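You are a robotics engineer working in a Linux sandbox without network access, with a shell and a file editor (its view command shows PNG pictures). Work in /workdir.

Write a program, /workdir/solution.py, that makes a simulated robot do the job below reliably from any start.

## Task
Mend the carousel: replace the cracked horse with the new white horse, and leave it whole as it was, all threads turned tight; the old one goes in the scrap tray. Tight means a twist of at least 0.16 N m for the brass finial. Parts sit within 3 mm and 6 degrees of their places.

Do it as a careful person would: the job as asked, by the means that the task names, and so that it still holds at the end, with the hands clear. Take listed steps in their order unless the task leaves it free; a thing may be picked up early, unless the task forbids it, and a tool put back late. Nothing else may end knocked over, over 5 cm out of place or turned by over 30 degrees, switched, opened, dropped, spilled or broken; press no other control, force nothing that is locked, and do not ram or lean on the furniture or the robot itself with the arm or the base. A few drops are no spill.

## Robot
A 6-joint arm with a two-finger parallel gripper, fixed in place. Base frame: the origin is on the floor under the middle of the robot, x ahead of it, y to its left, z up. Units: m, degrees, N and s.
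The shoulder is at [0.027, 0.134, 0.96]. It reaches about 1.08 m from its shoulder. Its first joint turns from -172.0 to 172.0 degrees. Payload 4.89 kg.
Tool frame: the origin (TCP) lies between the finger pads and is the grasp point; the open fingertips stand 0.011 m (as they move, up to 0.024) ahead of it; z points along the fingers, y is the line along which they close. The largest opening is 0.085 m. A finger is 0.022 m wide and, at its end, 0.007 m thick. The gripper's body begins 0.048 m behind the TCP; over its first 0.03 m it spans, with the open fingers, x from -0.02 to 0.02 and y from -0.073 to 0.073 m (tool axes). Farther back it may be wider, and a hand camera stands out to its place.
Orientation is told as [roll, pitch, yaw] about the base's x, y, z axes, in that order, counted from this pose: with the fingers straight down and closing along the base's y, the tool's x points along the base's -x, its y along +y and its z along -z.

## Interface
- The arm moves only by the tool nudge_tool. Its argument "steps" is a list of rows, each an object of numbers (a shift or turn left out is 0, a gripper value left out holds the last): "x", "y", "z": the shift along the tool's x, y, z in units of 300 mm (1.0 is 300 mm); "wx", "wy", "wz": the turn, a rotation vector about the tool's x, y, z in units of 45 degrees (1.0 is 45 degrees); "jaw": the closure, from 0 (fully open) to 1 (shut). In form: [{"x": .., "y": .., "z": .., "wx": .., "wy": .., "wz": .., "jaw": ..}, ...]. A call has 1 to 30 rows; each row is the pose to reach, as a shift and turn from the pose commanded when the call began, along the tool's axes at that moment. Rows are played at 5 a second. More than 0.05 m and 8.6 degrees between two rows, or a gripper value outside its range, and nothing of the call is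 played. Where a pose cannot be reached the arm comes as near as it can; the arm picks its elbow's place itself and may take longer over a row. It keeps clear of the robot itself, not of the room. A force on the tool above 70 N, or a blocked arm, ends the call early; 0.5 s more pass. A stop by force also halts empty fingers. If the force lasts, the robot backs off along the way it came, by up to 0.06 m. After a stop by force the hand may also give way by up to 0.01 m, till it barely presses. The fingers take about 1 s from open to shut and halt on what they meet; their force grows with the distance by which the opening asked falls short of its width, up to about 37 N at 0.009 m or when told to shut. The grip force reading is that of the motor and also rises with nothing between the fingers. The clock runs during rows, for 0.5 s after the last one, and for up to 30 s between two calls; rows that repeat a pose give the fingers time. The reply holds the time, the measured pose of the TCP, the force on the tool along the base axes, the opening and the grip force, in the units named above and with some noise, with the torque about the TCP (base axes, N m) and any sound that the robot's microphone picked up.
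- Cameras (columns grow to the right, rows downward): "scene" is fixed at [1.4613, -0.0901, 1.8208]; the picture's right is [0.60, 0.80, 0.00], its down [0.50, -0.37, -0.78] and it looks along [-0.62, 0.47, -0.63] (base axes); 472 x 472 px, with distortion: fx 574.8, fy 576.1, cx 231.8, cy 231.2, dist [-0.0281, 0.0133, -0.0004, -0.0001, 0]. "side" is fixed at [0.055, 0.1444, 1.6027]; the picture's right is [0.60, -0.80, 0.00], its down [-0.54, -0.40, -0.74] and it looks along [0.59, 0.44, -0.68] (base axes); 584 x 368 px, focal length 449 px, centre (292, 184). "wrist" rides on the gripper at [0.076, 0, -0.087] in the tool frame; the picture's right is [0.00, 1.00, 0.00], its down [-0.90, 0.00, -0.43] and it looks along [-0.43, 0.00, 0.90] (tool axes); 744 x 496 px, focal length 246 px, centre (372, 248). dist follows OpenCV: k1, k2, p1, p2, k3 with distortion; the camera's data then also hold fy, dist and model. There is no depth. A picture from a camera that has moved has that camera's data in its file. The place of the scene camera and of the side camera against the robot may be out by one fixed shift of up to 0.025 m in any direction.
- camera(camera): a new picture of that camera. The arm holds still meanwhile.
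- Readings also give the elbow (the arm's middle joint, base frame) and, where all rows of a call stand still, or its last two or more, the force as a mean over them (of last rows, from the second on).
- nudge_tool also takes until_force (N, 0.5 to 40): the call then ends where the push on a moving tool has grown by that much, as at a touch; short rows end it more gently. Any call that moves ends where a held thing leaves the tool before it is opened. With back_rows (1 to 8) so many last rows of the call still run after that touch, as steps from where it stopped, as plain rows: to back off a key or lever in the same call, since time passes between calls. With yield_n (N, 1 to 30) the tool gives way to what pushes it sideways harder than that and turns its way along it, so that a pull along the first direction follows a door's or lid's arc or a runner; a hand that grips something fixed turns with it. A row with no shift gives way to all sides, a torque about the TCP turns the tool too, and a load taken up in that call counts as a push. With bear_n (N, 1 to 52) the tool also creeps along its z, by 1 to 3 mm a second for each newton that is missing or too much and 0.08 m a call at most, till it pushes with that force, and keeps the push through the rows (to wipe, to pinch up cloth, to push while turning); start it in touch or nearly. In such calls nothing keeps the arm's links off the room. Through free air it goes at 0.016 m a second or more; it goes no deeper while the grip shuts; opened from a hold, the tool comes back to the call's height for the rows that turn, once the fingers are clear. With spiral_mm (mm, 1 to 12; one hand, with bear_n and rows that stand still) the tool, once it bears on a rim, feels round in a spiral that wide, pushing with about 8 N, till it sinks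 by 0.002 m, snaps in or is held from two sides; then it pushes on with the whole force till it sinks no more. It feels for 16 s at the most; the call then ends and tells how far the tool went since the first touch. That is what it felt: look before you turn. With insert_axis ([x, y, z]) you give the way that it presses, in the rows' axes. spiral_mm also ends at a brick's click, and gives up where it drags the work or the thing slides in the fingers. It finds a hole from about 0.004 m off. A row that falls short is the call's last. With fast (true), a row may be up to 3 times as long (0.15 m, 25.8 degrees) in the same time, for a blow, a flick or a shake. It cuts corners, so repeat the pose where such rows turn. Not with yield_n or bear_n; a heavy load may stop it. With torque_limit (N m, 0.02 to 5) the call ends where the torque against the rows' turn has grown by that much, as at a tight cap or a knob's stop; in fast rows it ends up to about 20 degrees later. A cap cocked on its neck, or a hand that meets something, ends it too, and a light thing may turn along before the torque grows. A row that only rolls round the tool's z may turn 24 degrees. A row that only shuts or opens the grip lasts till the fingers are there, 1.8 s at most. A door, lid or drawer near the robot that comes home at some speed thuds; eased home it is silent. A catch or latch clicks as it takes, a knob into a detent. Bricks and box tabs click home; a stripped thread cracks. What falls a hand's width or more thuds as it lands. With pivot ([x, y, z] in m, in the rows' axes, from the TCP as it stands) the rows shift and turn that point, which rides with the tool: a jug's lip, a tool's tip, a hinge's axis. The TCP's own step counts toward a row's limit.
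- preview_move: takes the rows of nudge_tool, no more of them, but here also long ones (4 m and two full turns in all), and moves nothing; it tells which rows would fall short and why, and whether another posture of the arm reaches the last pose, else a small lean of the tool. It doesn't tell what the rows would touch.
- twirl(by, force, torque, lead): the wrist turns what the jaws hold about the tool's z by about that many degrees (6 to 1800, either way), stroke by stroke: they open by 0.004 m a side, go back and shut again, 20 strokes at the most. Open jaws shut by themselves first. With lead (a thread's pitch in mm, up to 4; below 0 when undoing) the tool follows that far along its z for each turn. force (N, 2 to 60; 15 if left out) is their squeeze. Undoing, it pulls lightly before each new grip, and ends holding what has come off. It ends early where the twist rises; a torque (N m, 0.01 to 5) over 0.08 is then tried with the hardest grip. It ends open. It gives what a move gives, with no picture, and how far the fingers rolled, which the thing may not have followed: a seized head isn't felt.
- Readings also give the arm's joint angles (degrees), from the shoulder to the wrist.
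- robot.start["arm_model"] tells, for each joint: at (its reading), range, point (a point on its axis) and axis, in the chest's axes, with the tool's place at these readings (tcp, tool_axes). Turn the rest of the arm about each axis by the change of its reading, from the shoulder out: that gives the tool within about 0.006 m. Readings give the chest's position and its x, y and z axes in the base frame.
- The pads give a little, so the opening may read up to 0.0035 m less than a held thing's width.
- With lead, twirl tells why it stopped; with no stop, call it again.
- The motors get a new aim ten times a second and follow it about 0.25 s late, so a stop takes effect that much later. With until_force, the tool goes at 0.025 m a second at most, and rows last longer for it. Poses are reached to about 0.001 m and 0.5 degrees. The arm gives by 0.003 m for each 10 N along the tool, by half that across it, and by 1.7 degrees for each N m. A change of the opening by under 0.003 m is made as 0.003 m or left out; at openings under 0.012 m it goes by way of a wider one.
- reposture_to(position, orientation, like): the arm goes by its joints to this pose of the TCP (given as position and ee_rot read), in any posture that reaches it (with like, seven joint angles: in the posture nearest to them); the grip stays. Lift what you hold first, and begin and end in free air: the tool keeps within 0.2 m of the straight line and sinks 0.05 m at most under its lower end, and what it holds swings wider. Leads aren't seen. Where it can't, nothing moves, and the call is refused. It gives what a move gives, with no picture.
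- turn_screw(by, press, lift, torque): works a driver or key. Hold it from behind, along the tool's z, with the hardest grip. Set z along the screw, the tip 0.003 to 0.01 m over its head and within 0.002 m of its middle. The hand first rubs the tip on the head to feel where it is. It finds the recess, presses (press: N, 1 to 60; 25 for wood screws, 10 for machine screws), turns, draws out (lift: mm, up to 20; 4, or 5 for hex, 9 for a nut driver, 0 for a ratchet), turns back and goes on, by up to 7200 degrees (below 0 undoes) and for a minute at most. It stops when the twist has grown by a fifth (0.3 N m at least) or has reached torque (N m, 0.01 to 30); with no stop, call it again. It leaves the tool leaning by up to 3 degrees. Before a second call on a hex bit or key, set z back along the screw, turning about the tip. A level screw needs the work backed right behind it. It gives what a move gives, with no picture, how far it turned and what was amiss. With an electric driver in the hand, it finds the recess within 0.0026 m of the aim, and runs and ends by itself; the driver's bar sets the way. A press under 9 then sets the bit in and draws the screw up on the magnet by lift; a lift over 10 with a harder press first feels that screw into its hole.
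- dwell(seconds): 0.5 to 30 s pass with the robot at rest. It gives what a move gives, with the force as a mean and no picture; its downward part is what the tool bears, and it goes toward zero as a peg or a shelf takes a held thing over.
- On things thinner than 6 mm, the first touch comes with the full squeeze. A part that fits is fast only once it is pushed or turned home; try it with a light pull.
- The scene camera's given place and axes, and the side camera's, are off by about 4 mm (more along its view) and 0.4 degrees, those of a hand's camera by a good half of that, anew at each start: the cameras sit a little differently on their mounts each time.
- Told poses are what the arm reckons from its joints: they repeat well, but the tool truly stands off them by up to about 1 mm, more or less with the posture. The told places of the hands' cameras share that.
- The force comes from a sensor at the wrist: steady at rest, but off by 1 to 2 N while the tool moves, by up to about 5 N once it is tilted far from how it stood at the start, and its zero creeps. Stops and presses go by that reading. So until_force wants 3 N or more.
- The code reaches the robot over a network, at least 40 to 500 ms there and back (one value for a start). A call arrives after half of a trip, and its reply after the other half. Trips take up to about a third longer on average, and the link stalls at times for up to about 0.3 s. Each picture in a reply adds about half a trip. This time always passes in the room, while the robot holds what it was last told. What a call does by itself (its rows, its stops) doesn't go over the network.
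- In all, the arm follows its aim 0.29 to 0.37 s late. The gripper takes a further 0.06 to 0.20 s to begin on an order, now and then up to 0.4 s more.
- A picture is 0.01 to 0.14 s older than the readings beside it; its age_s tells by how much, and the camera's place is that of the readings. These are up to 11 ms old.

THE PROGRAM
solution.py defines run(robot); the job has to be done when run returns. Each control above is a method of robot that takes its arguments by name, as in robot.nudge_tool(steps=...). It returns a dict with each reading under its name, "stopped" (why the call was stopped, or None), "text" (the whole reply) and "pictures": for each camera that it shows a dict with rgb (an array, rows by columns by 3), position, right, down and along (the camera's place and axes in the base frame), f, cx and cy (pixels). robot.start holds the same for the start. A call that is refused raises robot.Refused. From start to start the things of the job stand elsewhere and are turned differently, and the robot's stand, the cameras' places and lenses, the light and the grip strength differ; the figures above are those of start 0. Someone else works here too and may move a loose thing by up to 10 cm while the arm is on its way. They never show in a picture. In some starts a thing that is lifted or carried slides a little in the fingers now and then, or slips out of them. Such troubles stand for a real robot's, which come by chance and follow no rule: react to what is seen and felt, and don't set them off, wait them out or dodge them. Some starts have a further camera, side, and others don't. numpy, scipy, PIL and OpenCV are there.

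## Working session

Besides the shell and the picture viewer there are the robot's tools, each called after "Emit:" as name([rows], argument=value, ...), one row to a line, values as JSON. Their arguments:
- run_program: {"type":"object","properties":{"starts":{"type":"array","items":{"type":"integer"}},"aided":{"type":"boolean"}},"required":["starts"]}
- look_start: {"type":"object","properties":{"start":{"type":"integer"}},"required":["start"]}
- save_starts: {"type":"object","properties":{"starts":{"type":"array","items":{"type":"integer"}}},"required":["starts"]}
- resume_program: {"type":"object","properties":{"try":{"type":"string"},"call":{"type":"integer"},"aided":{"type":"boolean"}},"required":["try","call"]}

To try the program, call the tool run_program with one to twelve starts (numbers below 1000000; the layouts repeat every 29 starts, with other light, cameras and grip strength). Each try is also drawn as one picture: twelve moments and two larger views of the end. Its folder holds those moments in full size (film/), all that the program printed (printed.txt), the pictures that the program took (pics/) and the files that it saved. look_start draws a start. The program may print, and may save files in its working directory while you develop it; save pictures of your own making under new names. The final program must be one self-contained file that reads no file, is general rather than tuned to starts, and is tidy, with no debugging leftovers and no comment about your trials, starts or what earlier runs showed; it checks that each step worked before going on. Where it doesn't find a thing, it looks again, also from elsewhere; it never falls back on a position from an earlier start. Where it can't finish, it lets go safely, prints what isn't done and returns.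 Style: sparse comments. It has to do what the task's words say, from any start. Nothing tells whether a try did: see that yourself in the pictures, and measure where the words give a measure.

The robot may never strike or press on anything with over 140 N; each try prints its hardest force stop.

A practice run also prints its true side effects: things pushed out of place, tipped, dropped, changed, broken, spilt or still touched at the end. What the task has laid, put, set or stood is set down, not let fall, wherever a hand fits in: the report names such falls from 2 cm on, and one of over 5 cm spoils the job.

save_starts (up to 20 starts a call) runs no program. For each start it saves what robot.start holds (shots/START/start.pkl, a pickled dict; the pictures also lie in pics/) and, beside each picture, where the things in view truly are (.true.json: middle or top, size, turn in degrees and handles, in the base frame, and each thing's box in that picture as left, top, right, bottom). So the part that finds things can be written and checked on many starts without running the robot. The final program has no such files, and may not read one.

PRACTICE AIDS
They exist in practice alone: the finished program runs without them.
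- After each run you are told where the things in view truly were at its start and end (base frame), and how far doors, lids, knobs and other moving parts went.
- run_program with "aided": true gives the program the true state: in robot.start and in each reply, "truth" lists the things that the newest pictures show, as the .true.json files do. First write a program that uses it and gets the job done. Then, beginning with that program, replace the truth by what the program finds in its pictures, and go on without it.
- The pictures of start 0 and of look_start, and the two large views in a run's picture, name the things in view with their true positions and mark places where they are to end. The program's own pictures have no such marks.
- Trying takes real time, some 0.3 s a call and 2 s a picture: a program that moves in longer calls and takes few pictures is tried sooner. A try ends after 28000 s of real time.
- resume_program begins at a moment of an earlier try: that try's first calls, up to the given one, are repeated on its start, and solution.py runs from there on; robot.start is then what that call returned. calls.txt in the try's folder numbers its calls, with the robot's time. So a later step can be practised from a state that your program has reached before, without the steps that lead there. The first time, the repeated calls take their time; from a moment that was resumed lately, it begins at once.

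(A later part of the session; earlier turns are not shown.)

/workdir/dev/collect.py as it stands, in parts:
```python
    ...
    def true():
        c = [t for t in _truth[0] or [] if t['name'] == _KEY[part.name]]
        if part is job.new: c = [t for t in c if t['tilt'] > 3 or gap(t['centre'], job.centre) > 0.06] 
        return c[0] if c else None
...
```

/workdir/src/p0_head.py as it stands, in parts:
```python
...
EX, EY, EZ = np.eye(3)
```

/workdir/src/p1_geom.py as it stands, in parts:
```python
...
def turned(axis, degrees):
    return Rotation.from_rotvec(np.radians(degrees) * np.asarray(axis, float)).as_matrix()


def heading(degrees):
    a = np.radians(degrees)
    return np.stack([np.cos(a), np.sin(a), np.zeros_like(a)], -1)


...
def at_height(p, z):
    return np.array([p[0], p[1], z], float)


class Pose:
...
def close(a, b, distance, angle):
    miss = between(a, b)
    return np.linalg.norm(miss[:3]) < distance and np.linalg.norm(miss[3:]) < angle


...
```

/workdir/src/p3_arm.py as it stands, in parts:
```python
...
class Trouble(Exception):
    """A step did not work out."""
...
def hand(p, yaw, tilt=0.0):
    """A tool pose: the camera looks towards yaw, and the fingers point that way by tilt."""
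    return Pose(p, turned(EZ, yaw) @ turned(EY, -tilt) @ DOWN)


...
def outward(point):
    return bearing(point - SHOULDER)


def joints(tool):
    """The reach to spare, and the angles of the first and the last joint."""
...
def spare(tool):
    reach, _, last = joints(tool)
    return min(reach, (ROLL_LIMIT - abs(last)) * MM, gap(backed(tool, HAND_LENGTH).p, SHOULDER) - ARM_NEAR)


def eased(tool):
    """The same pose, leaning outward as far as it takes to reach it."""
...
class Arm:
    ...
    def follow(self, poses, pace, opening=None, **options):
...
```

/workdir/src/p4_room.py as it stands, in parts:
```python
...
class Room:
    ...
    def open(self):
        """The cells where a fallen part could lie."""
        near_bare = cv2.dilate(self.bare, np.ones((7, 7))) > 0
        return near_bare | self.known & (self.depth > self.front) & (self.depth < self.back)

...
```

```bash
cd /workdir && cat src/p2_parts.py
```

```text
# ---------------------------------------------------------------- the parts (own frames, z up)

TABLE = 0.800
CANOPY_SEAT, CANOPY_RADIUS, CANOPY_BORE, HEM = 0.134, 0.075, 0.010, 0.0732
HUB_TOP, HUB_WIDTH = 0.055, 0.0293
ROD_TOP, PITCH, THREAD = 0.198, 0.001, 0.0061
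FINIAL_WIDTH, FINIAL_GRIP, FINIAL_HEIGHT = 0.025, 0.011, 0.030
RING, DECK, PEG, POLE_TOP, POLE_WIDTH = 0.050, 0.041, 0.011, 0.101, 0.004
BLOCK_HALF, BLOCK_TOP, BLOCK_SEAT = 0.0374, 0.016, 0.005
TRAY_HALF, TRAY_TOP, TRAY_FLOOR = 0.085, 0.035, 0.004


def roof_height(radius):
    return np.interp(radius, MM * np.array([22, 30, 40, 55, 70]), MM * np.array([33.8, 28.6, 23.9, 18.0, 13.7]))


def canopy_model(eye):
    if eye[2] < 0.01:
        return underside_model(eye)
    r = np.linspace(0.022, 0.068, 8)[:, None]
    z = roof_height(r)
    slope = np.gradient(z[:, 0], r[:, 0])[:, None]
    rows = [arc(0.0147, 0.0388, BLUE, half_round(eye, False, 12)),
            arc(0.0147, 0.0534, BLUE, half_round(eye, True, 12))]
    for k in range(12):
        out, cream = heading(30.0 * k), heading(30.0 * k + (90 if k % 2 else -90))
        rows.append(edges(r * out + z * EZ - 0.45 * MM * cream, out + slope * EZ, cream, RED))
        hem = 30.0 * k + np.array([6, 12, 18, 24])
        rows.append(arc(0.0727, 0.0128, (0, -0.3, 1), hem) if k % 2 else arc(0.0732, 0.0128, RED, hem))
    return np.vstack(rows)


def underside_model(eye):
    angles = np.arange(5, 360, 10)
    faces_eye = heading(angles) @ eye > CANOPY_RADIUS
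    rows = [arc(0.0748, 0.0, ANY, angles[~faces_eye]), arc(0.0752, 0.0125, ANY, angles[faces_eye]),
            arc(0.003, CANOPY_BORE, DARK, angles[::4])]
    for k in range(12):
        out, cream = heading(30.0 * k), heading(30.0 * k + (-90 if k % 2 else 90))
        rows.append(line(HEM * out + 0.001 * EZ, HEM * out + 0.009 * EZ, cream, RED, 2))
    return np.vstack(rows)


CREAM = np.array([182.0, 171.0, 146.0])
CREAM_STRIPES = 0.05 * heading(45.0 + 60 * np.arange(6)) + roof_height(0.05) * EZ


def base_model(eye):
    rows = [arc(0.0753, 0.0389, PALE, np.arange(0, 360, 7.5)),
            arc(0.0188, 0.1442, BLUE, half_round(eye, True, 12, 90)),
            post(eye, (0, 0, 0), 0.0025, 0.146, 0.196, WARM, 8)]
    for foot in RING * heading(90.0 * np.arange(4)):
        rows.append(box(eye, foot, 0.0074, 0.0406, 0.0511, WARM, 4))
        rows.append(post(eye, foot, 0.0016, 0.110, 0.140, WARM, 4))
    rows = np.vstack(rows)
    sight = rows[:, :2] - eye[:2]
    share = -(sight @ eye[:2]) / (sight ** 2).sum(1)
    nearest = eye + share[:, None] * (rows[:, :3] - eye)
    behind_column = (share < 0.98) & (np.hypot(*nearest[:, :2].T) < 0.013) & (nearest[:, 2] < 0.146)
    return rows[~behind_column]


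def block_model(eye):
    return box(eye, np.zeros(3), BLOCK_HALF, 0.0, BLOCK_TOP, WARM, 12)


def tray_model(eye):
    return box(eye, np.zeros(3), TRAY_HALF, 0.004, TRAY_TOP, WARM, 12)


def outline(eye, limbs, channel):
    """The silhouette of tapered limbs, each given by two balls (x, y, z, radius)."""
    a, b = limbs[:, 0], limbs[:, 1]
    steps = np.linspace(0, 1, 9)[:, None, None]
    balls = (a + steps * (b - a)).reshape(-1, 4)
    middles = (a + steps[1::2] * (b - a)).reshape(-1, 4)
    flank = unit(np.cross(middles[:, :3] - eye, np.tile((b - a)[:, :3], (4, 1))))
    ends = np.unique(limbs.reshape(-1, 4), axis=0)
    u = unit(np.cross(ends[:, :3] - eye, EX + 0.01))
    v = unit(np.cross(ends[:, :3] - eye, u))
    out = np.vstack([flank, -flank] + [u * np.cos(t) + v * np.sin(t) for t in np.arange(8) * np.pi / 4])
    centres = np.vstack([middles, middles] + [ends] * 8)
    points = centres[:, :3] + centres[:, 3:] * out
    rays, sight = unit(points - eye), balls[:, :3] - eye
    passes = np.sqrt(np.maximum((sight ** 2).sum(1) - (rays @ sight.T) ** 2, 0))
    outer = (passes > balls[:, 3] - 0.12 * MM).all(1)
    return edges(points[outer], np.cross(rays[outer], out[outer]), out[outer], channel)


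def limbs_of(strands):
    return MM * np.array([pair for strand in strands for pair in zip(strand, strand[1:])])


HORSE_LIMBS = limbs_of([
    [(-13, 0, 50.9, 8.2), (0.1, 0, 50.5, 7.8), (11, 0, 51.6, 8.4)],
    [(13.5, 0, 54.8, 5.7), (19.4, 0, 67.9, 4.6)],
    [(20.3, 0, 69.9, 4.6), (28.8, 0, 63.2, 2.6)],
    [(-18.7, 0, 55, 2.2), (-26.1, 0, 52.2, 3), (-27.7, 0, 39.5, 1.3)],
    [(7.9, 0, 59.6, 2), (16.5, 0, 73, 2)],
] + [[(x, side * y, z, r) for x, y, z, r in strand] for side in (1, -1) for strand in (
    [(-14.3, 4.6, 45.8, 3.5), (-14.9, 4.5, 35.7, 2.4), (-20, 4.5, 29.9, 1.7)],
    [(12, 4.5, 46.7, 3.1), (24.3, 4.6, 43.3, 2.2), (22.8, 4.3, 35.1, 1.6)],
    [(18.3, 1.5, 73.3, 0.1), (18.5, 2.6, 77, 0.8)],
)])
HORSE_COAT = MM * np.array([(x, 0, z) for x, z in (
    (-17, 51), (-14, 53), (-14, 48), (-11, 51), (7, 49), (10, 50), (13, 49), (18, 63), (20, 67), (25, 66))])
HORSE_FLESH = np.vstack([balls[:, :3] + 0.5 * balls[:, 3:] * way for way in (EX, EY, EZ, -EX, -EY, -EZ)
                         for balls in np.linspace(HORSE_LIMBS[:4, 0], HORSE_LIMBS[:4, 1], 3)])
HORSE_SADDLE = MM * np.array([(-3, 0, 54), (-1, 0, 53), (-4, 0, 56)])
HORSE_TAIL = MM * np.array([(-24, 0, 53), (-26, 0, 50)])


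def horse_model(eye):
    return np.vstack([outline(eye, HORSE_LIMBS, ANY),
                      post(eye, (0, 0, 0), 0.0016, 0.016, 0.034, WARM, 4),
                      post(eye, (0, 0, 0), 0.0016, 0.066, 0.100, WARM, 6),
                      arc(0.0062, 0.0121, WARM, half_round(eye, False, 10, 120))])


def finial_model(eye):
    radius, tip = FINIAL_WIDTH / 2, FINIAL_HEIGHT * EZ
    side = unit(np.cross(EZ, eye))
    spike = np.vstack([line(0.022 * EZ + 0.0062 * out, tip + 0.0005 * out, out + 0.6 * EZ, WARM, 4)
                       for out in (side, -side)] + [edges(tip, side, EZ, WARM)] * 3)
    sight = spike[:, :3] - eye
    behind = spike[:, :3] + sight * ((FINIAL_GRIP - spike[:, 2]) / sight[:, 2])[:, None]
    rows = [post(eye, (0, 0, 0), radius, 0.0, FINIAL_GRIP, WARM, 3), spike[np.hypot(*behind[:, :2].T) > radius]]
    for z, up in ((0.0, -1), (FINIAL_GRIP, 1)):
        angles = half_round(eye, (eye[2] - z) * up > 0, 14)
        rows.append(arc(radius, z, WARM, angles, heading(angles) + up * EZ))
    return np.vstack(rows)


def rings(*circles):
    return MM * np.vstack([r * heading(np.arange(count) * 360 / count) + z * EZ for r, z, count in circles])


def tagged(points, value):
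    return np.c_[points, np.full(len(points), value)]


# Balls (x, y, z, radius) that outline a part.
CANOPY_BALLS = tagged(rings((72, 3, 24), (72, 10.5, 24), (50, 15, 16), (27, 13, 8), (30, 25, 8), (0, 13, 1),
                            (11.7, 52, 8)), 0.003)
FINIAL_BALLS = tagged(rings((10.5, 2, 12), (10.5, 9, 12), (4, 21, 4), (0, 28, 1)), 0.002)
HORSE_BALLS = np.vstack([np.unique(HORSE_LIMBS.reshape(-1, 4), axis=0), (0, 0, 0.005, 0.005), (0, 0, 0.012, 0.006),
                         tagged(MM * np.outer((24, 36, 68, 78, 88, 99), EZ), 0.002)])


def socket_pose(base, index):
    """Where a horse stands when it is in that socket: it faces anticlockwise."""
    return base @ upright(RING * heading(90.0 * index) + DECK * EZ, 90.0 * index + 90)


# ---------------------------------------------------------------- rough search on level maps

def contrast(rgb, a, b):
    return (rgb[..., a] - rgb[..., b]) / (rgb[..., a] + rgb[..., b] + 12)


def ramp(value, low, high):
    return np.clip((value - low) / (high - low), 0, 1)


class Chart:
    """A square patch of the room, seen from above."""

    def __init__(self, centre, span, cell):
        self.centre, self.cell = centre, cell
        steps = np.arange(-span, span + cell / 2, cell)
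        self.xy = np.stack(np.meshgrid(centre[0] + steps, centre[1] + steps), -1)

    def look(self, view, z):
        points = np.dstack([self.xy, np.full(self.xy.shape[:2], z)])
        rgb, seen = view.colours(points)
        return rgb, seen & ((points - view.eye) @ view.axes[2] > 0.02)

    def distance(self, point):
        return np.linalg.norm(self.xy - np.asarray(point)[:2], axis=-1)

    def offsets(self, radius):
        n = int(radius / self.cell) + 1
        return np.meshgrid(*[np.arange(-n, n + 1) * self.cell] * 2)

    def mean(self, values, kernel):
        kernel = np.asarray(kernel, np.float32)
        return cv2.filter2D(values.astype(np.float32), -1, kernel / np.abs(kernel).sum(),
                            borderType=cv2.BORDER_CONSTANT)

    def peaks(self, score, apart, least, count=3):
        score, found = score.copy(), []
        while len(found) < count and score.max() > least:
            found.append(np.unravel_index(np.argmax(score), score.shape))
            score[self.distance(self.xy[found[-1]]) < apart] = -np.inf
        return found


def stripe_map(chart, view, z):
    """Response to a six-fold red and cream roof; its phase gives the roof's turn."""
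    dx, dy = chart.offsets(0.07)
    wave = np.exp(6j * np.arctan2(dy, dx))
    total = 0
    for radius in (0.032, 0.047, 0.062):
        rgb, seen = chart.look(view, z + roof_height(radius))
        red = ramp(contrast(rgb, 0, 1), 0.12, 0.36) * seen
        ring = np.abs(np.hypot(dx, dy) - radius) < 0.007
        total = total + chart.mean(red, ring * wave.real) + 1j * chart.mean(red, ring * wave.imag)
    return total / 3


def bare_table(rgb, seen):
    """How much each cell looks like the blue sideboard top, in the present light."""
    blue = contrast(rgb, 2, 0)
    sample = blue[seen & (blue > 0.12)]
    tint = np.median(sample) if len(sample) > 50 else 0.3
    return np.where(seen, ramp(blue, 0.35 * tint, 0.65 * tint), 0.4)


def wood(rgb):
    return ramp(contrast(rgb, 0, 2), 0.12, 0.22) * ramp(contrast(rgb, 0, 1), 0.34, 0.28)


def brass(rgb):
    return ramp(contrast(rgb, 1, 2), 0.2, 0.35)


def gold(rgb):
    """Brass in any light, but not wood."""
    red, green, blue = np.moveaxis(rgb, -1, 0)
    return ramp(contrast(rgb, 1, 2), 0.11, 0.21) * ramp((green - blue) / np.maximum(red - blue, 1), 0.48, 0.58)


def cream(rgb):
    return ramp(contrast(rgb, 0, 2), -0.06, 0.0) * ramp(contrast(rgb, 0, 1), 0.16, 0.1) * ramp(rgb[..., 1], 70, 100)


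def coat(rgb):
    return ramp(contrast(rgb, 0, 1), 0.16, 0.12) * ramp(np.abs(contrast(rgb, 0, 2) - 0.13), 0.22, 0.16) \
        * ramp(rgb[..., 1], 55, 85)


def grey(rgb):
    tone = contrast(rgb, 2, 0)
    return ramp(tone, 0.17, 0.1) * ramp(tone, -0.25, -0.17) * ramp(rgb[..., 1], 150, 115)


def shape_guesses(chart, view, z, stuff, inner, outer, square=False):
    """Poses on the table of rings or squares made of that stuff, with bare table round them."""
    rgb, seen = chart.look(view, TABLE + z)
    inside, around = np.where(seen, stuff(rgb), 0.2), bare_table(rgb, seen)
    dx, dy = chart.offsets(1.42 * (outer + 0.016))
    yaws, scores = np.arange(-45, 45, 7.5) if square else np.zeros(1), []
    for c, s, _ in heading(yaws):
        size = np.maximum(abs(c * dx + s * dy), abs(c * dy - s * dx)) if square else np.hypot(dx, dy)
        scores.append(chart.mean(inside, (size >= inner) & (size < outer)) *
                      (0.2 + 0.8 * chart.mean(around, (size > outer) & (size < outer + 0.016))))
    scores = np.array(scores)
    return [upright(at_height(chart.xy[cell], TABLE), yaws[scores[:, cell[0], cell[1]].argmax()])
            for cell in chart.peaks(scores.max(0), outer, 0.25)]


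def canopy_guesses(chart, view):
    found = []
    for z in (TABLE + CANOPY_SEAT, TABLE):
        stripes = stripe_map(chart, view, z)
        found += [(abs(stripes[cell]), at_height(chart.xy[cell], z), np.angle(stripes[cell], deg=True) / 6 - 15)
                  for cell in chart.peaks(np.abs(stripes), 0.05, 0.12, 2)]
    return [upright(p, yaw) for _, p, yaw in sorted(found, key=lambda row: -row[0])]


def base_guesses(chart, view):
    yaws = np.arange(-45, 45, 2.0)
    sockets = RING * heading(yaws[:, None] + 90.0 * np.arange(4))[:, :, None] \
        + np.linspace(DECK, DECK + PEG, 3)[:, None] * EZ
    rings = shape_guesses(chart, view, DECK / 2, cream, 0.06, CANOPY_RADIUS + 0.004)
    return [upright(p, yaws[brass(view.colours(p + sockets)[0]).mean((1, 2)).argmax()])
            for p in [at_height(chart.centre, TABLE)] + [ring.p for ring in rings]]


def finial_guesses(chart, view):
    return shape_guesses(chart, view, FINIAL_GRIP, brass, 0, FINIAL_WIDTH / 2)


def block_guesses(chart, view):
    return shape_guesses(chart, view, BLOCK_TOP, wood, 0.015, BLOCK_HALF, square=True)


def tray_guesses(chart, view):
    return shape_guesses(chart, view, TRAY_TOP, grey, 0.04, TRAY_HALF, square=True)


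def horse_likeness(view, pose):
    """How well coat, saddle and tail show where a horse in that pose would have them."""
    body, saddle, tail = (view.colours(pose(p))[0] for p in (HORSE_COAT, HORSE_SADDLE, HORSE_TAIL))
    return coat(body).mean() * (1 + ramp(contrast(saddle, 0, 1), 0.1, 0.3).mean()
                                + ramp(contrast(tail, 0, 2), 0.15, 0.35).mean()) / 3


def tanness(view, pose):
    """The cracked horse has yellowed: this is above 0 for its coat and below 0 for a white one."""
    rgb = view.colours(pose(HORSE_FLESH))[0]
    return float((coat(rgb) * (2 * ramp(contrast(rgb, 0, 2), 0.11, 0.16) - 1)).mean())


# ---------------------------------------------------------------- search in any attitude
# Marks are points of a part, listed by the stain that the pictures must show there.
# Those tagged 1 show only from above, and those tagged -1 only from below.

def stripe_marks(phase):
    angles = phase + 60.0 * np.arange(6)
    return np.vstack([tagged(r * heading(angles) + roof_height(r) * EZ, 1) for r in (0.03, 0.048, 0.064)]
                     + [tagged(HEM * heading(angles + aside) + 0.005 * EZ, -1) for aside in (21, 30, 39)])


GOLD, COAT, IVORY, SCARLET = range(4)
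FINIAL_MARKS = {GOLD: tagged(rings((11.8, 0.7, 12), (11.8, 10.3, 12), (5.5, 20.5, 6), (0, 15, 1), (0, 25, 2),
                                   (0, 28, 3)), 0)}
HORSE_MARKS = {COAT: tagged(np.vstack([HORSE_COAT, MM * np.array([(x, y, z) for y in (4.5, -4.5) for x, z in (
                   (-14.5, 43), (-15, 36), (16, 46), (24, 42))])]), 0),
               GOLD: tagged(MM * np.outer((2, 6, 10, 13, 19, 25, 31, 70, 77, 84, 91, 98), EZ), 0)}
CANOPY_MARKS = {IVORY: np.vstack([stripe_marks(45), tagged(rings((52, 10, 12), (25, 10, 6)), -1)]),
                SCARLET: stripe_marks(15)}


def stained(view, point, grain):
    """Copies of the view that hold the stains, from widely blurred to sharp."""
    rgb, scale = view.rgb, view.f[0] / np.linalg.norm(point - view.eye)

    def narrow(values):
        return cv2.morphologyEx(np.float32(values), cv2.MORPH_TOPHAT, np.ones((int(0.03 * scale) | 1,) * 2))

    pale = coat(rgb) * ramp(narrow(rgb[..., 0]) / (rgb[..., 0] + 10), 0.08, 0.25)
    stains = np.dstack([narrow(gold(rgb)), pale, cream(rgb), ramp(contrast(rgb, 0, 1), 0.16, 0.28)])
    for blur in (0.007 * grain, 0.003 * grain, 0.0015 * grain, 0.0006):
        blurred = copy(view)
        blurred.rgb = cv2.GaussianBlur(np.float32(stains * view.clear[..., None]), (0, 0), blur * scale)
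        yield blurred


def agreement(marks, views, places, attitudes):
    """For each of the poses, how well the marks lie on their stains."""
    score = 1.0
    for stain, rows in marks.items():
        points = places[:, None] + rows[:, :3] @ attitudes.transpose(0, 2, 1)
        shown = [np.where(seen, stains[..., stain], 0.3) for stains, seen in (view.colours(points) for view in views)]
        facing = [np.outer(((view.eye - places) * attitudes[..., 2]).sum(1), rows[:, 3]) >= 0 for view in views]
        score = score * np.average(shown, (0, 2), facing) ** (1 / len(marks))
    return score


def grounded(height):
    """How likely a part is to stay that high above the floor."""
    return ramp(height, -0.008, -0.002) * (0.7 + 0.3 * ramp(height, 0.005, 0.002))


class Part:
    """A thing with its last known pose; it looks the same after each turn by period degrees."""

    def __init__(self, name, model, guesses=None, period=360.0, least=0.5):
        self.name, self.model, self.guesses = name, model, guesses
        self.period, self.least, self.pose = period, least, None

    def match(self, view, guess, lean=0.0):
        found = fit(self.model, [view], guess, (0.005, 0.005, 0.0007, lean, 8))
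        if gap(found.p, guess.p) > 0.003:
            found = fit(self.model, [view], upright(at_height(found.p, guess.p[2]), found.yaw),
                        (0.005, 0.005, 0.0007, lean, 8))
        return found if found.support >= self.least else None

    def spot(self, view, centre=None):
        """Looks for the upright part at its last place, then all round. Tells whether it was found."""
        found = None
        if self.pose:
            level = TABLE + CANOPY_SEAT * (self.pose.p[2] > TABLE + CANOPY_SEAT / 2)
            found = self.match(view, upright(at_height(self.pose.p, level), self.pose.yaw))
        if not found or found.support < 0.7:
            chart = Chart(self.pose.p, 0.24, 0.002) if centre is None else Chart(centre, 0.5, 0.003)
            matches = [found] + [self.match(view, guess) for guess in self.guesses(chart, view)]
            found = max(filter(None, matches), key=lambda pose: pose.support, default=None)
        if found:
            self.adopt(found)
        return bool(found)

    def adopt(self, pose):
        """Takes on the pose, turned to the like-looking one that is nearest to the last."""
        if self.pose:
            change = self.pose.R.T @ pose.R
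            turn = bearing((change[0, 0] + change[1, 1], change[1, 0] - change[0, 1]))
            pose.R = pose.R @ turned(EZ, wrap(turn, self.period) - turn)
        self.pose = pose


class Loose(Part):
    """A part that gets carried. Each kind has its width between the fingers, balls, marks and middle,
    the footprint that it needs when set down, and the holds by which it can be picked up after a fall.
    """
    grain, doubt, trust, sways, askews, fallen = 1, 0.0, 0.45, (), (0, 25, -25), False

    def resting(self, point, R):
        """The pose in that attitude with its middle over the point, and its lowest spot at that height."""
        lowest = (self.balls[:, :3] @ R[2] - self.balls[:, 3]).min()
        return Pose(at_height(point - R @ self.middle, point[2] - lowest), R)

    def tipped(self, lean):
        """Its present attitude, tipped up or down to that lean and turned towards x."""
        return turned(EY, lean - self.pose.lean) @ turned(EZ, -self.pose.course) @ self.pose.R

    def heights(self, places, attitudes, floor):
        points = places[:, None] + self.balls[:, :3] @ attitudes.transpose(0, 2, 1)
        return (points[..., 2] - self.balls[:, 3] - floor(points)).min(1)

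    def evolve(self, stages, seed, leans, floor):
        """Breeds poses round the seed until the marks lie on their stains; half of them rest on the floor."""
        rng = np.random.default_rng(0)
        middles = seed + rng.normal(0, 0.005 * self.grain, (1200, 3))
        turns = Rotation.from_euler('ZYZ', rng.uniform((0, leans[0], 0), (360, leans[1], 360), (1200, 3)), True)
        for step in range(18):
            attitudes, fine = turns.as_matrix(), 0.86 ** step
            heights = self.heights(middles - attitudes @ self.middle, attitudes, floor)
            middles[1::2, 2] -= heights[1::2]
            heights[1::2] = 0
            places = middles - attitudes @ self.middle
            score = agreement(self.marks, stages[step // 6], places, attitudes) * grounded(heights)
            best = np.argsort(-score)[:int(150 * fine)]
            parents, noise = np.repeat(np.resize(best, 300), 2), rng.normal(0, fine, (600, 6))
            noise[:2 * len(best)] = 0
            middles = middles[parents] + 0.004 * self.grain * noise[:, :3]
            turns = Rotation.from_rotvec(0.3 * noise[:, 3:]) * turns[parents]
        return Pose(places[best[0]], attitudes[best[0]]), score.max()

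    def sightings(self, views, near, room, floor):
        """Poses in any attitude that agree with pictures of the point, the best first."""
        wide, *stages = zip(*(stained(view, near, self.grain) for view in views))
        chart, levels = room.chart, TABLE + self.grain * np.arange(0.008, 0.07, 0.012)
        votes = np.array([np.mean([(stains[..., list(self.marks)].prod(2) * seen + 0.001) ** 0.3
                                   for stains, seen in (chart.look(view, z) for view in wide)], 0) for z in levels])
        votes *= room.open() * np.exp(-2 * chart.distance(near))
        found = []
        for cell, leans in product(chart.peaks(votes.max(0), 0.02 + 0.01 * self.grain, 0.14, 5),
                                   ((0, 55), (55, 100), (80, 115), (115, 180))):
            seed = at_height(chart.xy[cell], levels[votes[:, cell[0], cell[1]].argmax()])
            guess, score = self.evolve(stages, seed, leans, floor)
            if score > 0.35:
                pose = fit(self.model, views, guess, (0.003, 0.003, 0.003, 12, 12), (4, 3, 2, 2, 2))
                pose.support *= score * grounded(self.heights(pose.p[None], pose.R[None], floor)[0])
                found.append(pose)
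        return sorted(found, key=lambda pose: -pose.support)

    def in_hand(self, view, guess, pinch):
        """Where the part is in the fingers: it may have slid and swayed. Shifts below doubt are not believed."""
        best = fit(self.model, [view], guess, (0.002, 0.002, 0.001, 2, 3))
        for sways, slack in (((0,), 0.001), (self.sways, 0.003)):
            for x, y, drop in product(sways, sways, (0.003, 0.006, 0.01, 0.013)):
                slid = Pose(pinch, turned((x, y, 0), 1)) @ Pose(guess.p - drop * EZ - pinch, guess.R)
                slid = fit(self.model, [view], slid, (slack, slack, 0.003, 4, 3))
                if slid.support > best.support + 0.04:
                    best = slid
            if best.support > 0.65:
                break
        if best.support < self.trust or close(best, guess, self.doubt, 6):
            return guess
        return best if close(best, guess, 0.002, 3) else fit(self.model, [view], best, (0.002, 0.002, 0.003, 4, 3))
```

```bash
cd /workdir && cat dev/build.sh; ls shots | wc -l; cat > dev/reach.py <<'EOF'
import sys, glob, json, pickle, numpy as np
sys.path.insert(0,'.')
ns={}
exec(''.join(open(f).read() for f in sorted(glob.glob('src/p*.py'))), ns)
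globals().update(ns)
rows=[]
for d in glob.glob('shots/*'):
    s=int(d.split('/')[1])
    fs=glob.glob(d+'/**/*.true.json',recursive=True)
    T=[]
    for f in fs:
        j=json.load(open(f)); T+= j if isinstance(j,list) else j.get('things',[])
    c=[t for t in T if t['name']=='striped canopy']
    if not c: continue
    p=np.array(c[0].get('centre',c[0].get('top')))
    st=pickle.load(open(d+'/start.pkl','rb'))
    m=st['arm_model']
    rows.append((s,p,[round(1000*joints(hand(at_height(p,z),outward(p)))[0],1) for z in (1.014,1.032,1.045,1.06)], st['chest position']))
for r in sorted(rows,key=lambda r:r[2][0])[:14]: print(r)
EOF
python3 dev/reach.py
```

```text
#!/bin/bash
# usage: build.sh [extra dev files...]; no args = final program
cd /workdir; cat src/p*.py "$@" > solution.py; python3 -m py_compile solution.py && wc -l solution.py
29
(0, array([0.573, 0.685, 0.961]), [np.float64(9.1), np.float64(2.3), np.float64(-2.8), np.float64(-9.0)], [-0.0001, -0.0002, 0.9601])
(9, array([0.522, 0.709, 0.961]), [np.float64(18.1), np.float64(11.2), np.float64(6.0), np.float64(-0.2)], [0.0001, -0.0, 0.9599])
(22, array([0.614, 0.634, 0.961]), [np.float64(22.1), np.float64(15.2), np.float64(10.0), np.float64(3.8)], [-0.0002, 0.0001, 0.9599])
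(6, array([0.56 , 0.669, 0.961]), [np.float64(28.5), np.float64(21.5), np.float64(16.2), np.float64(9.9)], [-0.0, 0.0001, 0.96])
(20, array([0.395, 0.759, 0.961]), [np.float64(33.7), np.float64(26.7), np.float64(21.4), np.float64(15.0)], [-0.0001, 0.0002, 0.9601])
(23, array([0.561, 0.657, 0.961]), [np.float64(36.9), np.float64(29.8), np.float64(24.5), np.float64(18.2)], [-0.0, -0.0001, 0.96])
(24, array([0.6  , 0.625, 0.961]), [np.float64(37.1), np.float64(30.1), np.float64(24.7), np.float64(18.4)], [-0.0001, -0.0, 0.96])
(13, array([0.448, 0.727, 0.961]), [np.float64(38.9), np.float64(31.8), np.float64(26.5), np.float64(20.1)], [-0.0003, 0.0002, 0.9601])
(16, array([0.617, 0.605, 0.961]), [np.float64(40.5), np.float64(33.4), np.float64(28.1), np.float64(21.7)], [-0.0, 0.0001, 0.96])
(19, array([0.622, 0.593, 0.961]), [np.float64(45.5), np.float64(38.4), np.float64(33.0), np.float64(26.6)], [-0.0001, -0.0002, 0.9601])
(4, array([0.56 , 0.641, 0.961]), [np.float64(49.3), np.float64(42.1), np.float64(36.7), np.float64(30.3)], [0.0, -0.0001, 0.9598])
(3, array([0.535, 0.653, 0.961]), [np.float64(54.4), np.float64(47.2), np.float64(41.7), np.float64(35.3)], [-0.0, 0.0, 0.9601])
(7, array([0.59 , 0.6  , 0.961]), [np.float64(60.9), np.float64(53.6), np.float64(48.1), np.float64(41.5)], [-0.0001, 0.0, 0.9601])
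(10, array([0.475, 0.674, 0.961]), [np.float64(69.3), np.float64(61.9), np.float64(56.4), np.float64(49.8)], [-0.0, -0.0001, 0.9599])
```

```bash
cd /workdir && python3 - <<'EOF'
from dev.ed import sub
sub(3,'''def eased(tool):
    """The same pose, leaning outward as far as it takes to reach it."""
    axis = np.cross(heading(outward(tool.p)), EZ)
    for lean in range(0, 46, 3):
        pose = Pose(tool.p, turned(axis, lean) @ tool.R)
        if joints(pose)[0] > 0.004:''','''def eased(tool, margin=0.004):
    """The same pose, leaning outward as far as it takes to reach it."""
    axis = np.cross(heading(outward(tool.p)), EZ)
    for lean in range(0, 46, 2):
        pose = Pose(tool.p, turned(axis, lean) @ tool.R)
        if joints(pose)[0] > margin:''')
sub(3,'''        if spare(poses[-1]) < -0.004:
            raise Trouble('a pose is out of reach')
        if self.follow(poses, pace, opening):
            raise Trouble(self.reply['stopped'])
        if not close(self.tool, poses[-1], 0.008, 6):
            raise Trouble('the arm fell short')

    def settle(self, pose):
        for _ in range(3):
            if not close(self.tool, pose, 0.0006, 0.7):''','''        goal = eased(poses[-1], -0.002)
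        if spare(goal) < -0.004 or not close(goal, poses[-1], 0.001, 7):
            raise Trouble('a pose is out of reach')
        if self.follow([*poses[:-1], goal], pace, opening):
            raise Trouble(self.reply['stopped'])
        if not close(self.tool, goal, 0.008, 6):
            raise Trouble('the arm fell short')

    def settle(self, pose):
        for _ in range(3):
            if not close(self.tool, eased(pose, -0.002), 0.0006, 0.7):''')
EOF
python3 dev/st.py 027_start55 40 | cut -c1-260; python3 dev/st.py 027_start57 60 | cut -c1-260; python3 dev/st.py 027_start52 40 | cut -c1-260
```

```text
== 027_start55
91: lay finial 284,803,800 l0 c0
115: lay canopy 404,848,800 l0 c0
142: INJECT cracked horse row 8 of 13 scrap_old.carry.go [0.2551, 0.6547, 0.9485] 0
154: see cracked horse v27 near 256,665,810: 0.70 231,656,830 l119 c178 T 231,656,831 l119
165: lay cracked horse 307,664,855 l119 c178
179: see cracked horse v32 near 255,665,810: 0.72 264,666,830 l119 c177 T 263,665,831 l119
180: Could not lay the cracked horse in the tray: the cracked horse does not lie in the tray.
190: see cracked horse v35 near 256,666,810: 0.76 264,666,830 l119 c177 T 263,665,831 l119
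203: lay cracked horse 301,662,848 l108 c177
217: see cracked horse v41 near 244,665,810: 0.73 256,663,830 l119 c177 T 256,663,831 l119
218: Could not lay the cracked horse in the tray: the cracked horse does not lie in the tray.
228: see cracked horse v44 near 248,663,810: 0.75 256,663,830 l119 c177 T 256,663,831 l119
237: lay cracked horse 295,664,843 l102 c179
251: see cracked horse v49 near 236,665,810: 0.71 248,666,830 l120 c178 T 248,665,831 l119
252: Could not lay the cracked horse in the tray: the cracked horse does not lie in the tray.
262: see cracked horse v52 near 240,666,810: 0.76 248,666,830 l119 c178 T 248,665,831 l119
271: lay cracked horse 293,664,847 l108 c178
285: see cracked horse v57 near 236,666,810: 0.75 249,665,830 l119 c177 T 249,664,831 l119
286: Could not lay the cracked horse in the tray: the cracked horse does not lie in the tray.
291: Not done: lay the cracked horse in the tray; fit the new horse; put the canopy back; screw the finial tight.
== 027_start57
91: lay finial 382,666,800 l0 c0
118: lay canopy 502,696,800 l0 c0
151: lay cracked horse 336,458,808 l80 c72
165: see cracked horse v28 near 355,514,810: 0.77 352,507,811 l90 c72 T 353,507,811 l90
182: INJECT new horse row 4 of 9 fit_new.carry.go [0.6108, 0.4413, 0.9661] 0
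197: see new horse v36 near 609,449,810: 0.61 692,454,844 l76 c10 T 693,453,842 l76
204: see new horse v39 near 701,455,810: 0.78 692,454,843 l76 c10 T 693,453,842 l76
509: Could not fit the new horse: the new horse does not go in.
552: Could not fit the new horse: the new horse does not sit in its socket.
568: see new horse v104 near 581,480,810: 0.71 689,509,808 l90 c-133 T 689,509,807 l90
576: Could not fit the new horse: the fingers met something on their way to the new horse.
590: see new horse v108 near 683,502,810: 0.77 690,509,807 l90 c-133 T 689,509,807 l90
595: Could not fit the new horse: the fingers met something on their way to the new horse.
601: Not done: fit the new horse; put the canopy back; screw the finial tight.
== 027_start52
87: lay finial 796,487,800 l0 c0
111: lay canopy 406,742,800 l0 c0
135: INJECT cracked horse row 2 of 17 scrap_old.carry.go [0.4629, 0.5867, 1.0644] 1
148: see cracked horse v27 near 465,597,810: 0.62 306,549,812 l90 c100 T 305,549,811 l90
155: see cracked horse v30 near 304,558,810: 0.78 305,549,812 l90 c100 T 305,549,811 l90
168: lay cracked horse 345,507,808 l80 c80
182: see cracked horse v35 near 355,566,810: 0.76 370,557,812 l90 c104 T 370,557,811 l90
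201: INJECT new horse row 2 of 5 fit_new.go [0.555, 0.5995, 0.9666] 0
219: see new horse v45 near 557,607,810: 0.35 574,623,872 l61 c136 T 574,624,872 l61
226: see new horse v48 near 568,629,810: 0.46 575,622,872 l58 c136 T 574,624,872 l61
227: Could not fit the new horse: the new horse lies where the fingers cannot get at it.
240: see new horse v52 near 569,628,810: 0.28 571,620,874 l59 c146 T 574,624,872 l61
247: see new horse v55 near 591,619,810: 0.51 573,624,872 l61 c136 T 574,624,872 l61
248: Could not fit the new horse: the new horse lies where the fingers cannot get at it.
253: Not done: fit the new horse; put the canopy back; screw the finial tight.
```

```bash
cd /workdir && sed -n 140,182p runs/027_start55/printed.txt | cut -c1-230
```

```text
HAND cracked horse [468.6 622.8 864.2] yaw -0.3 lean 0.1 sup 0.82 moved [ 0.5 -0.  -0.3]  TRUE [0.469, 0.623, 0.915] yaw 0.0 tilt 0 z [0.864, 0.965]
  #104 197.2 scrap_old.take_old.go [0.3983, 0.6027, 0.9652] [-0.3, -34.7, 90.4] F[0.8, 0.4, -1.9] T0.07 w0.0040 g34 q6 -44  
INJECT cracked horse row 8 of 13 scrap_old.carry.go [0.2551, 0.6547, 0.9485] 0
  #106 201.8 scrap_old.carry.go [0.2553, 0.6547, 0.9484] [-0.4, -34.6, 90.4] F[1.37, 0.17, -1.33] T0.10 w0.0000 g31 q6 -30 injected: the held thing left the tool 
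Could not lay the cracked horse in the tray: injected: the held thing left the tool.
  #107 204.6 recover.feel [0.2553, 0.6547, 0.9484] [-0.4, -34.6, 90.5] F[1.34, 0.22, -1.32] T0.10 w0.0000 g31 q6 -30  
  #108 206.4 recover.go [0.2554, 0.6545, 0.9688] [-0.4, -34.6, 90.5] F[0.7, -0.2, -2.1] T0.04 w0.0000 g31 q6 -30  
LOOK v26 #109 206.4 recover.look [0.2554, 0.6545, 0.9688] [-0.4, -34.6, 90.5]
  #110 209.1 scrap_old.take_old.locate.close_ups.travel.go [0.2494, 0.6467, 0.9183] [0.1, -10.0, 73.5] F[0.5, 0.2, -0.2] T0.03 w0.0451 g0 q6 -12  
LOOK v27 #111 209.1 scrap_old.take_old.locate.close_ups.look [0.2494, 0.6467, 0.9183] [0.1, -10.0, 73.5]
  #112 214.5 scrap_old.take_old.locate.close_ups.travel.go [0.2679, 0.651, 0.9185] [0.0, -10.0, 133.7] F[0.0, 0.5, 0.4] T0.02 w0.0451 g0 q6 -76  
LOOK v28 #113 214.5 scrap_old.take_old.locate.close_ups.look [0.2679, 0.651, 0.9185] [0.0, -10.0, 133.7]
  #114 221.6 scrap_old.take_old.locate.close_ups.travel.go [0.237, 0.661, 0.9186] [0.1, -10.2, 13.7] F[0.4, -0.1, 0.0] T0.00 w0.0451 g0 q6 52  
LOOK v29 #115 221.6 scrap_old.take_old.locate.close_ups.look [0.237, 0.661, 0.9186] [0.1, -10.2, 13.7]
SIGHTINGS cracked horse ['v27', 'v28', 'v29'] near [256. 665. 810.] 0.70 [231. 656. 830.] lean 119 course 178 | 0.68 [231. 656. 830.] lean 119 course 178  TRUE [0.231, 0.656, 0.831] yaw 179.0 tilt 119 z [0.78, 0.882]
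  #116 232.7 scrap_old.take_old.pick_up.travel.go [0.2562, 0.6549, 1.0601] [-2.8, 19.5, 170.5] F[-0.3, 0.1, -0.8] T-0.01 w0.0184 g0 q6 -104  
  #117 235.2 scrap_old.take_old.pick_up.travel.go [0.2566, 0.655, 0.8961] [0.1, 20.0, 178.5] F[1.1, 0.0, 0.0] T0.01 w0.0184 g0 q6 -111  
  #118 236.5 scrap_old.take_old.pick_up.grip.settle.go [0.2574, 0.6556, 0.8954] [0.1, 20.0, 178.5] F[1.1, -0.2, -0.2] T0.03 w0.0184 g0 q6 -111  
  #119 238.8 scrap_old.take_old.pick_up.grip.touch [0.2675, 0.6549, 0.8675] [0.1, 20.0, 178.5] F[0.7, 0.5, 0.2] T0.00 w0.0184 g0 q6 -112  
  #120 240.3 scrap_old.take_old.pick_up.grip.jaws [0.2674, 0.6549, 0.8675] [0.1, 20.0, 178.5] F[0.49, 0.36, 0.18] T0.00 w0.0120 g38 q6 -112  
  #121 242.0 scrap_old.take_old.pick_up.go [0.2672, 0.655, 0.8794] [0.1, 20.0, 178.5] F[0.6, -0.2, -1.5] T-0.01 w0.0120 g39 q6 -112  
  #122 244.1 scrap_old.carry.go [0.2998, 0.6635, 0.9123] [0.1, 20.0, 178.5] F[0.36, -0.06, -1.28] T-0.01 w0.0120 g39 q6 -114  
LOOK v30 #123 244.1 scrap_old.look [0.2998, 0.6635, 0.9123] [0.1, 20.0, 178.5]
HAND cracked horse [307.7 663.4 899.3] yaw 178.2 lean 119.1 sup -1.00 moved [0. 0. 0.]  TRUE [0.263, 0.664, 0.876] yaw 179.0 tilt 119 z [0.825, 0.926]
SPOT tray v30 [254.4 665.  799.5] yaw -0.0 lean 0.0 sup 0.89  TRUE [0.254, 0.665, 0.804] yaw 0.0 tilt None z None
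LAY cracked horse [306.8 663.5 854.7] yaw 178.2 lean 119.1 sup -1.00 course 178
  #124 247.9 scrap_old.lay.carry.go [0.2994, 0.6636, 0.8926] [0.1, 20.0, 178.5] F[0.21, -0.12, -0.57] T0.01 w0.0120 g39 q6 -114  
LOOK v31 #125 247.9 scrap_old.lay.look [0.2994, 0.6636, 0.8926] [0.1, 20.0, 178.5]
HAND cracked horse [306.5 663.6 876.3] yaw 177.5 lean 108.0 sup 0.56 moved [-0.8  0.1 -3.3]  TRUE [0.263, 0.664, 0.856] yaw 179.0 tilt 119 z [0.805, 0.907]
  #126 251.4 scrap_old.lay.go [0.2961, 0.6638, 0.8836] [-0.5, 31.1, 177.8] F[1.0, -0.7, -0.4] T0.07 w0.0120 g39 q6 -112  
  #127 254.4 scrap_old.lay.touch [0.297, 0.6636, 0.867] [-0.5, 31.0, 177.8] F[1.3, -0.1, -0.2] T0.02 w0.0124 g39 q6 -112 stopped in row 11: TOUCH 
  #128 255.9 scrap_old.lay.release.jaws [0.2971, 0.6636, 0.8673] [-0.5, 31.0, 177.8] F[1.2, -0.05, -0.29] T0.00 w0.0268 g0 q6 -112  
  #129 257.6 scrap_old.lay.release.go [0.2807, 0.6638, 0.893] [-0.5, 31.0, 177.8] F[0.7, -0.4, -1.0] T0.01 w0.0268 g0 q6 -110  
  #130 262.8 scrap_old.locate.close_ups.travel.go [0.2671, 0.6506, 0.9186] [-0.1, -10.0, 133.8] F[-0.4, -0.1, 0.6] T0.00 w0.0449 g0 q6 -76  
LOOK v32 #131 262.8 scrap_old.locate.close_ups.look [0.2671, 0.6506, 0.9186] [-0.1, -10.0, 133.8]
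  #132 268.2 scrap_old.locate.close_ups.travel.go [0.2493, 0.6467, 0.9183] [0.1, -10.0, 73.5] F[0.1, -0.4, 0.2] T0.00 w0.0449 g0 q6 -12  
LOOK v33 #133 268.2 scrap_old.locate.close_ups.look [0.2493, 0.6467, 0.9183] [0.1, -10.0, 73.5]
  #134 273.7 scrap_old.locate.close_ups.travel.go [0.2362, 0.6608, 0.9186] [0.0, -10.0, 13.5] F[-0.1, 0.0, 0.1] T0.00 w0.0449 g0 q6 53  
LOOK v34 #135 273.7 scrap_old.locate.close_ups.look [0.2362, 0.6608, 0.9186] [0.0, -10.0, 13.5]
SIGHTINGS cracked horse ['v32', 'v33', 'v34'] near [255. 665. 810.] 0.72 [264. 666. 830.] lean 119 course 177 | 0.72 [264. 666. 830.] lean 119 course 177  TRUE [0.263, 0.665, 0.831] yaw 178.0 tilt 119 z [0.78, 0.882]
Could not lay the cracked horse in the tray: the cracked horse does not lie in the tray.
  #136 282.1 recover.feel [0.2361, 0.6608, 0.9187] [0.0, -10.0, 13.5] F[0.11, -0.07, -0.25] T-0.01 w0.0449 g0 q6 53  
  #137 283.2 recover.jaws [0.2361, 0.6608, 0.9187] [0.0, -10.0, 13.5] F[0.07, -0.02, -0.19] T0.00 w0.0449 g0 q6 53  
```

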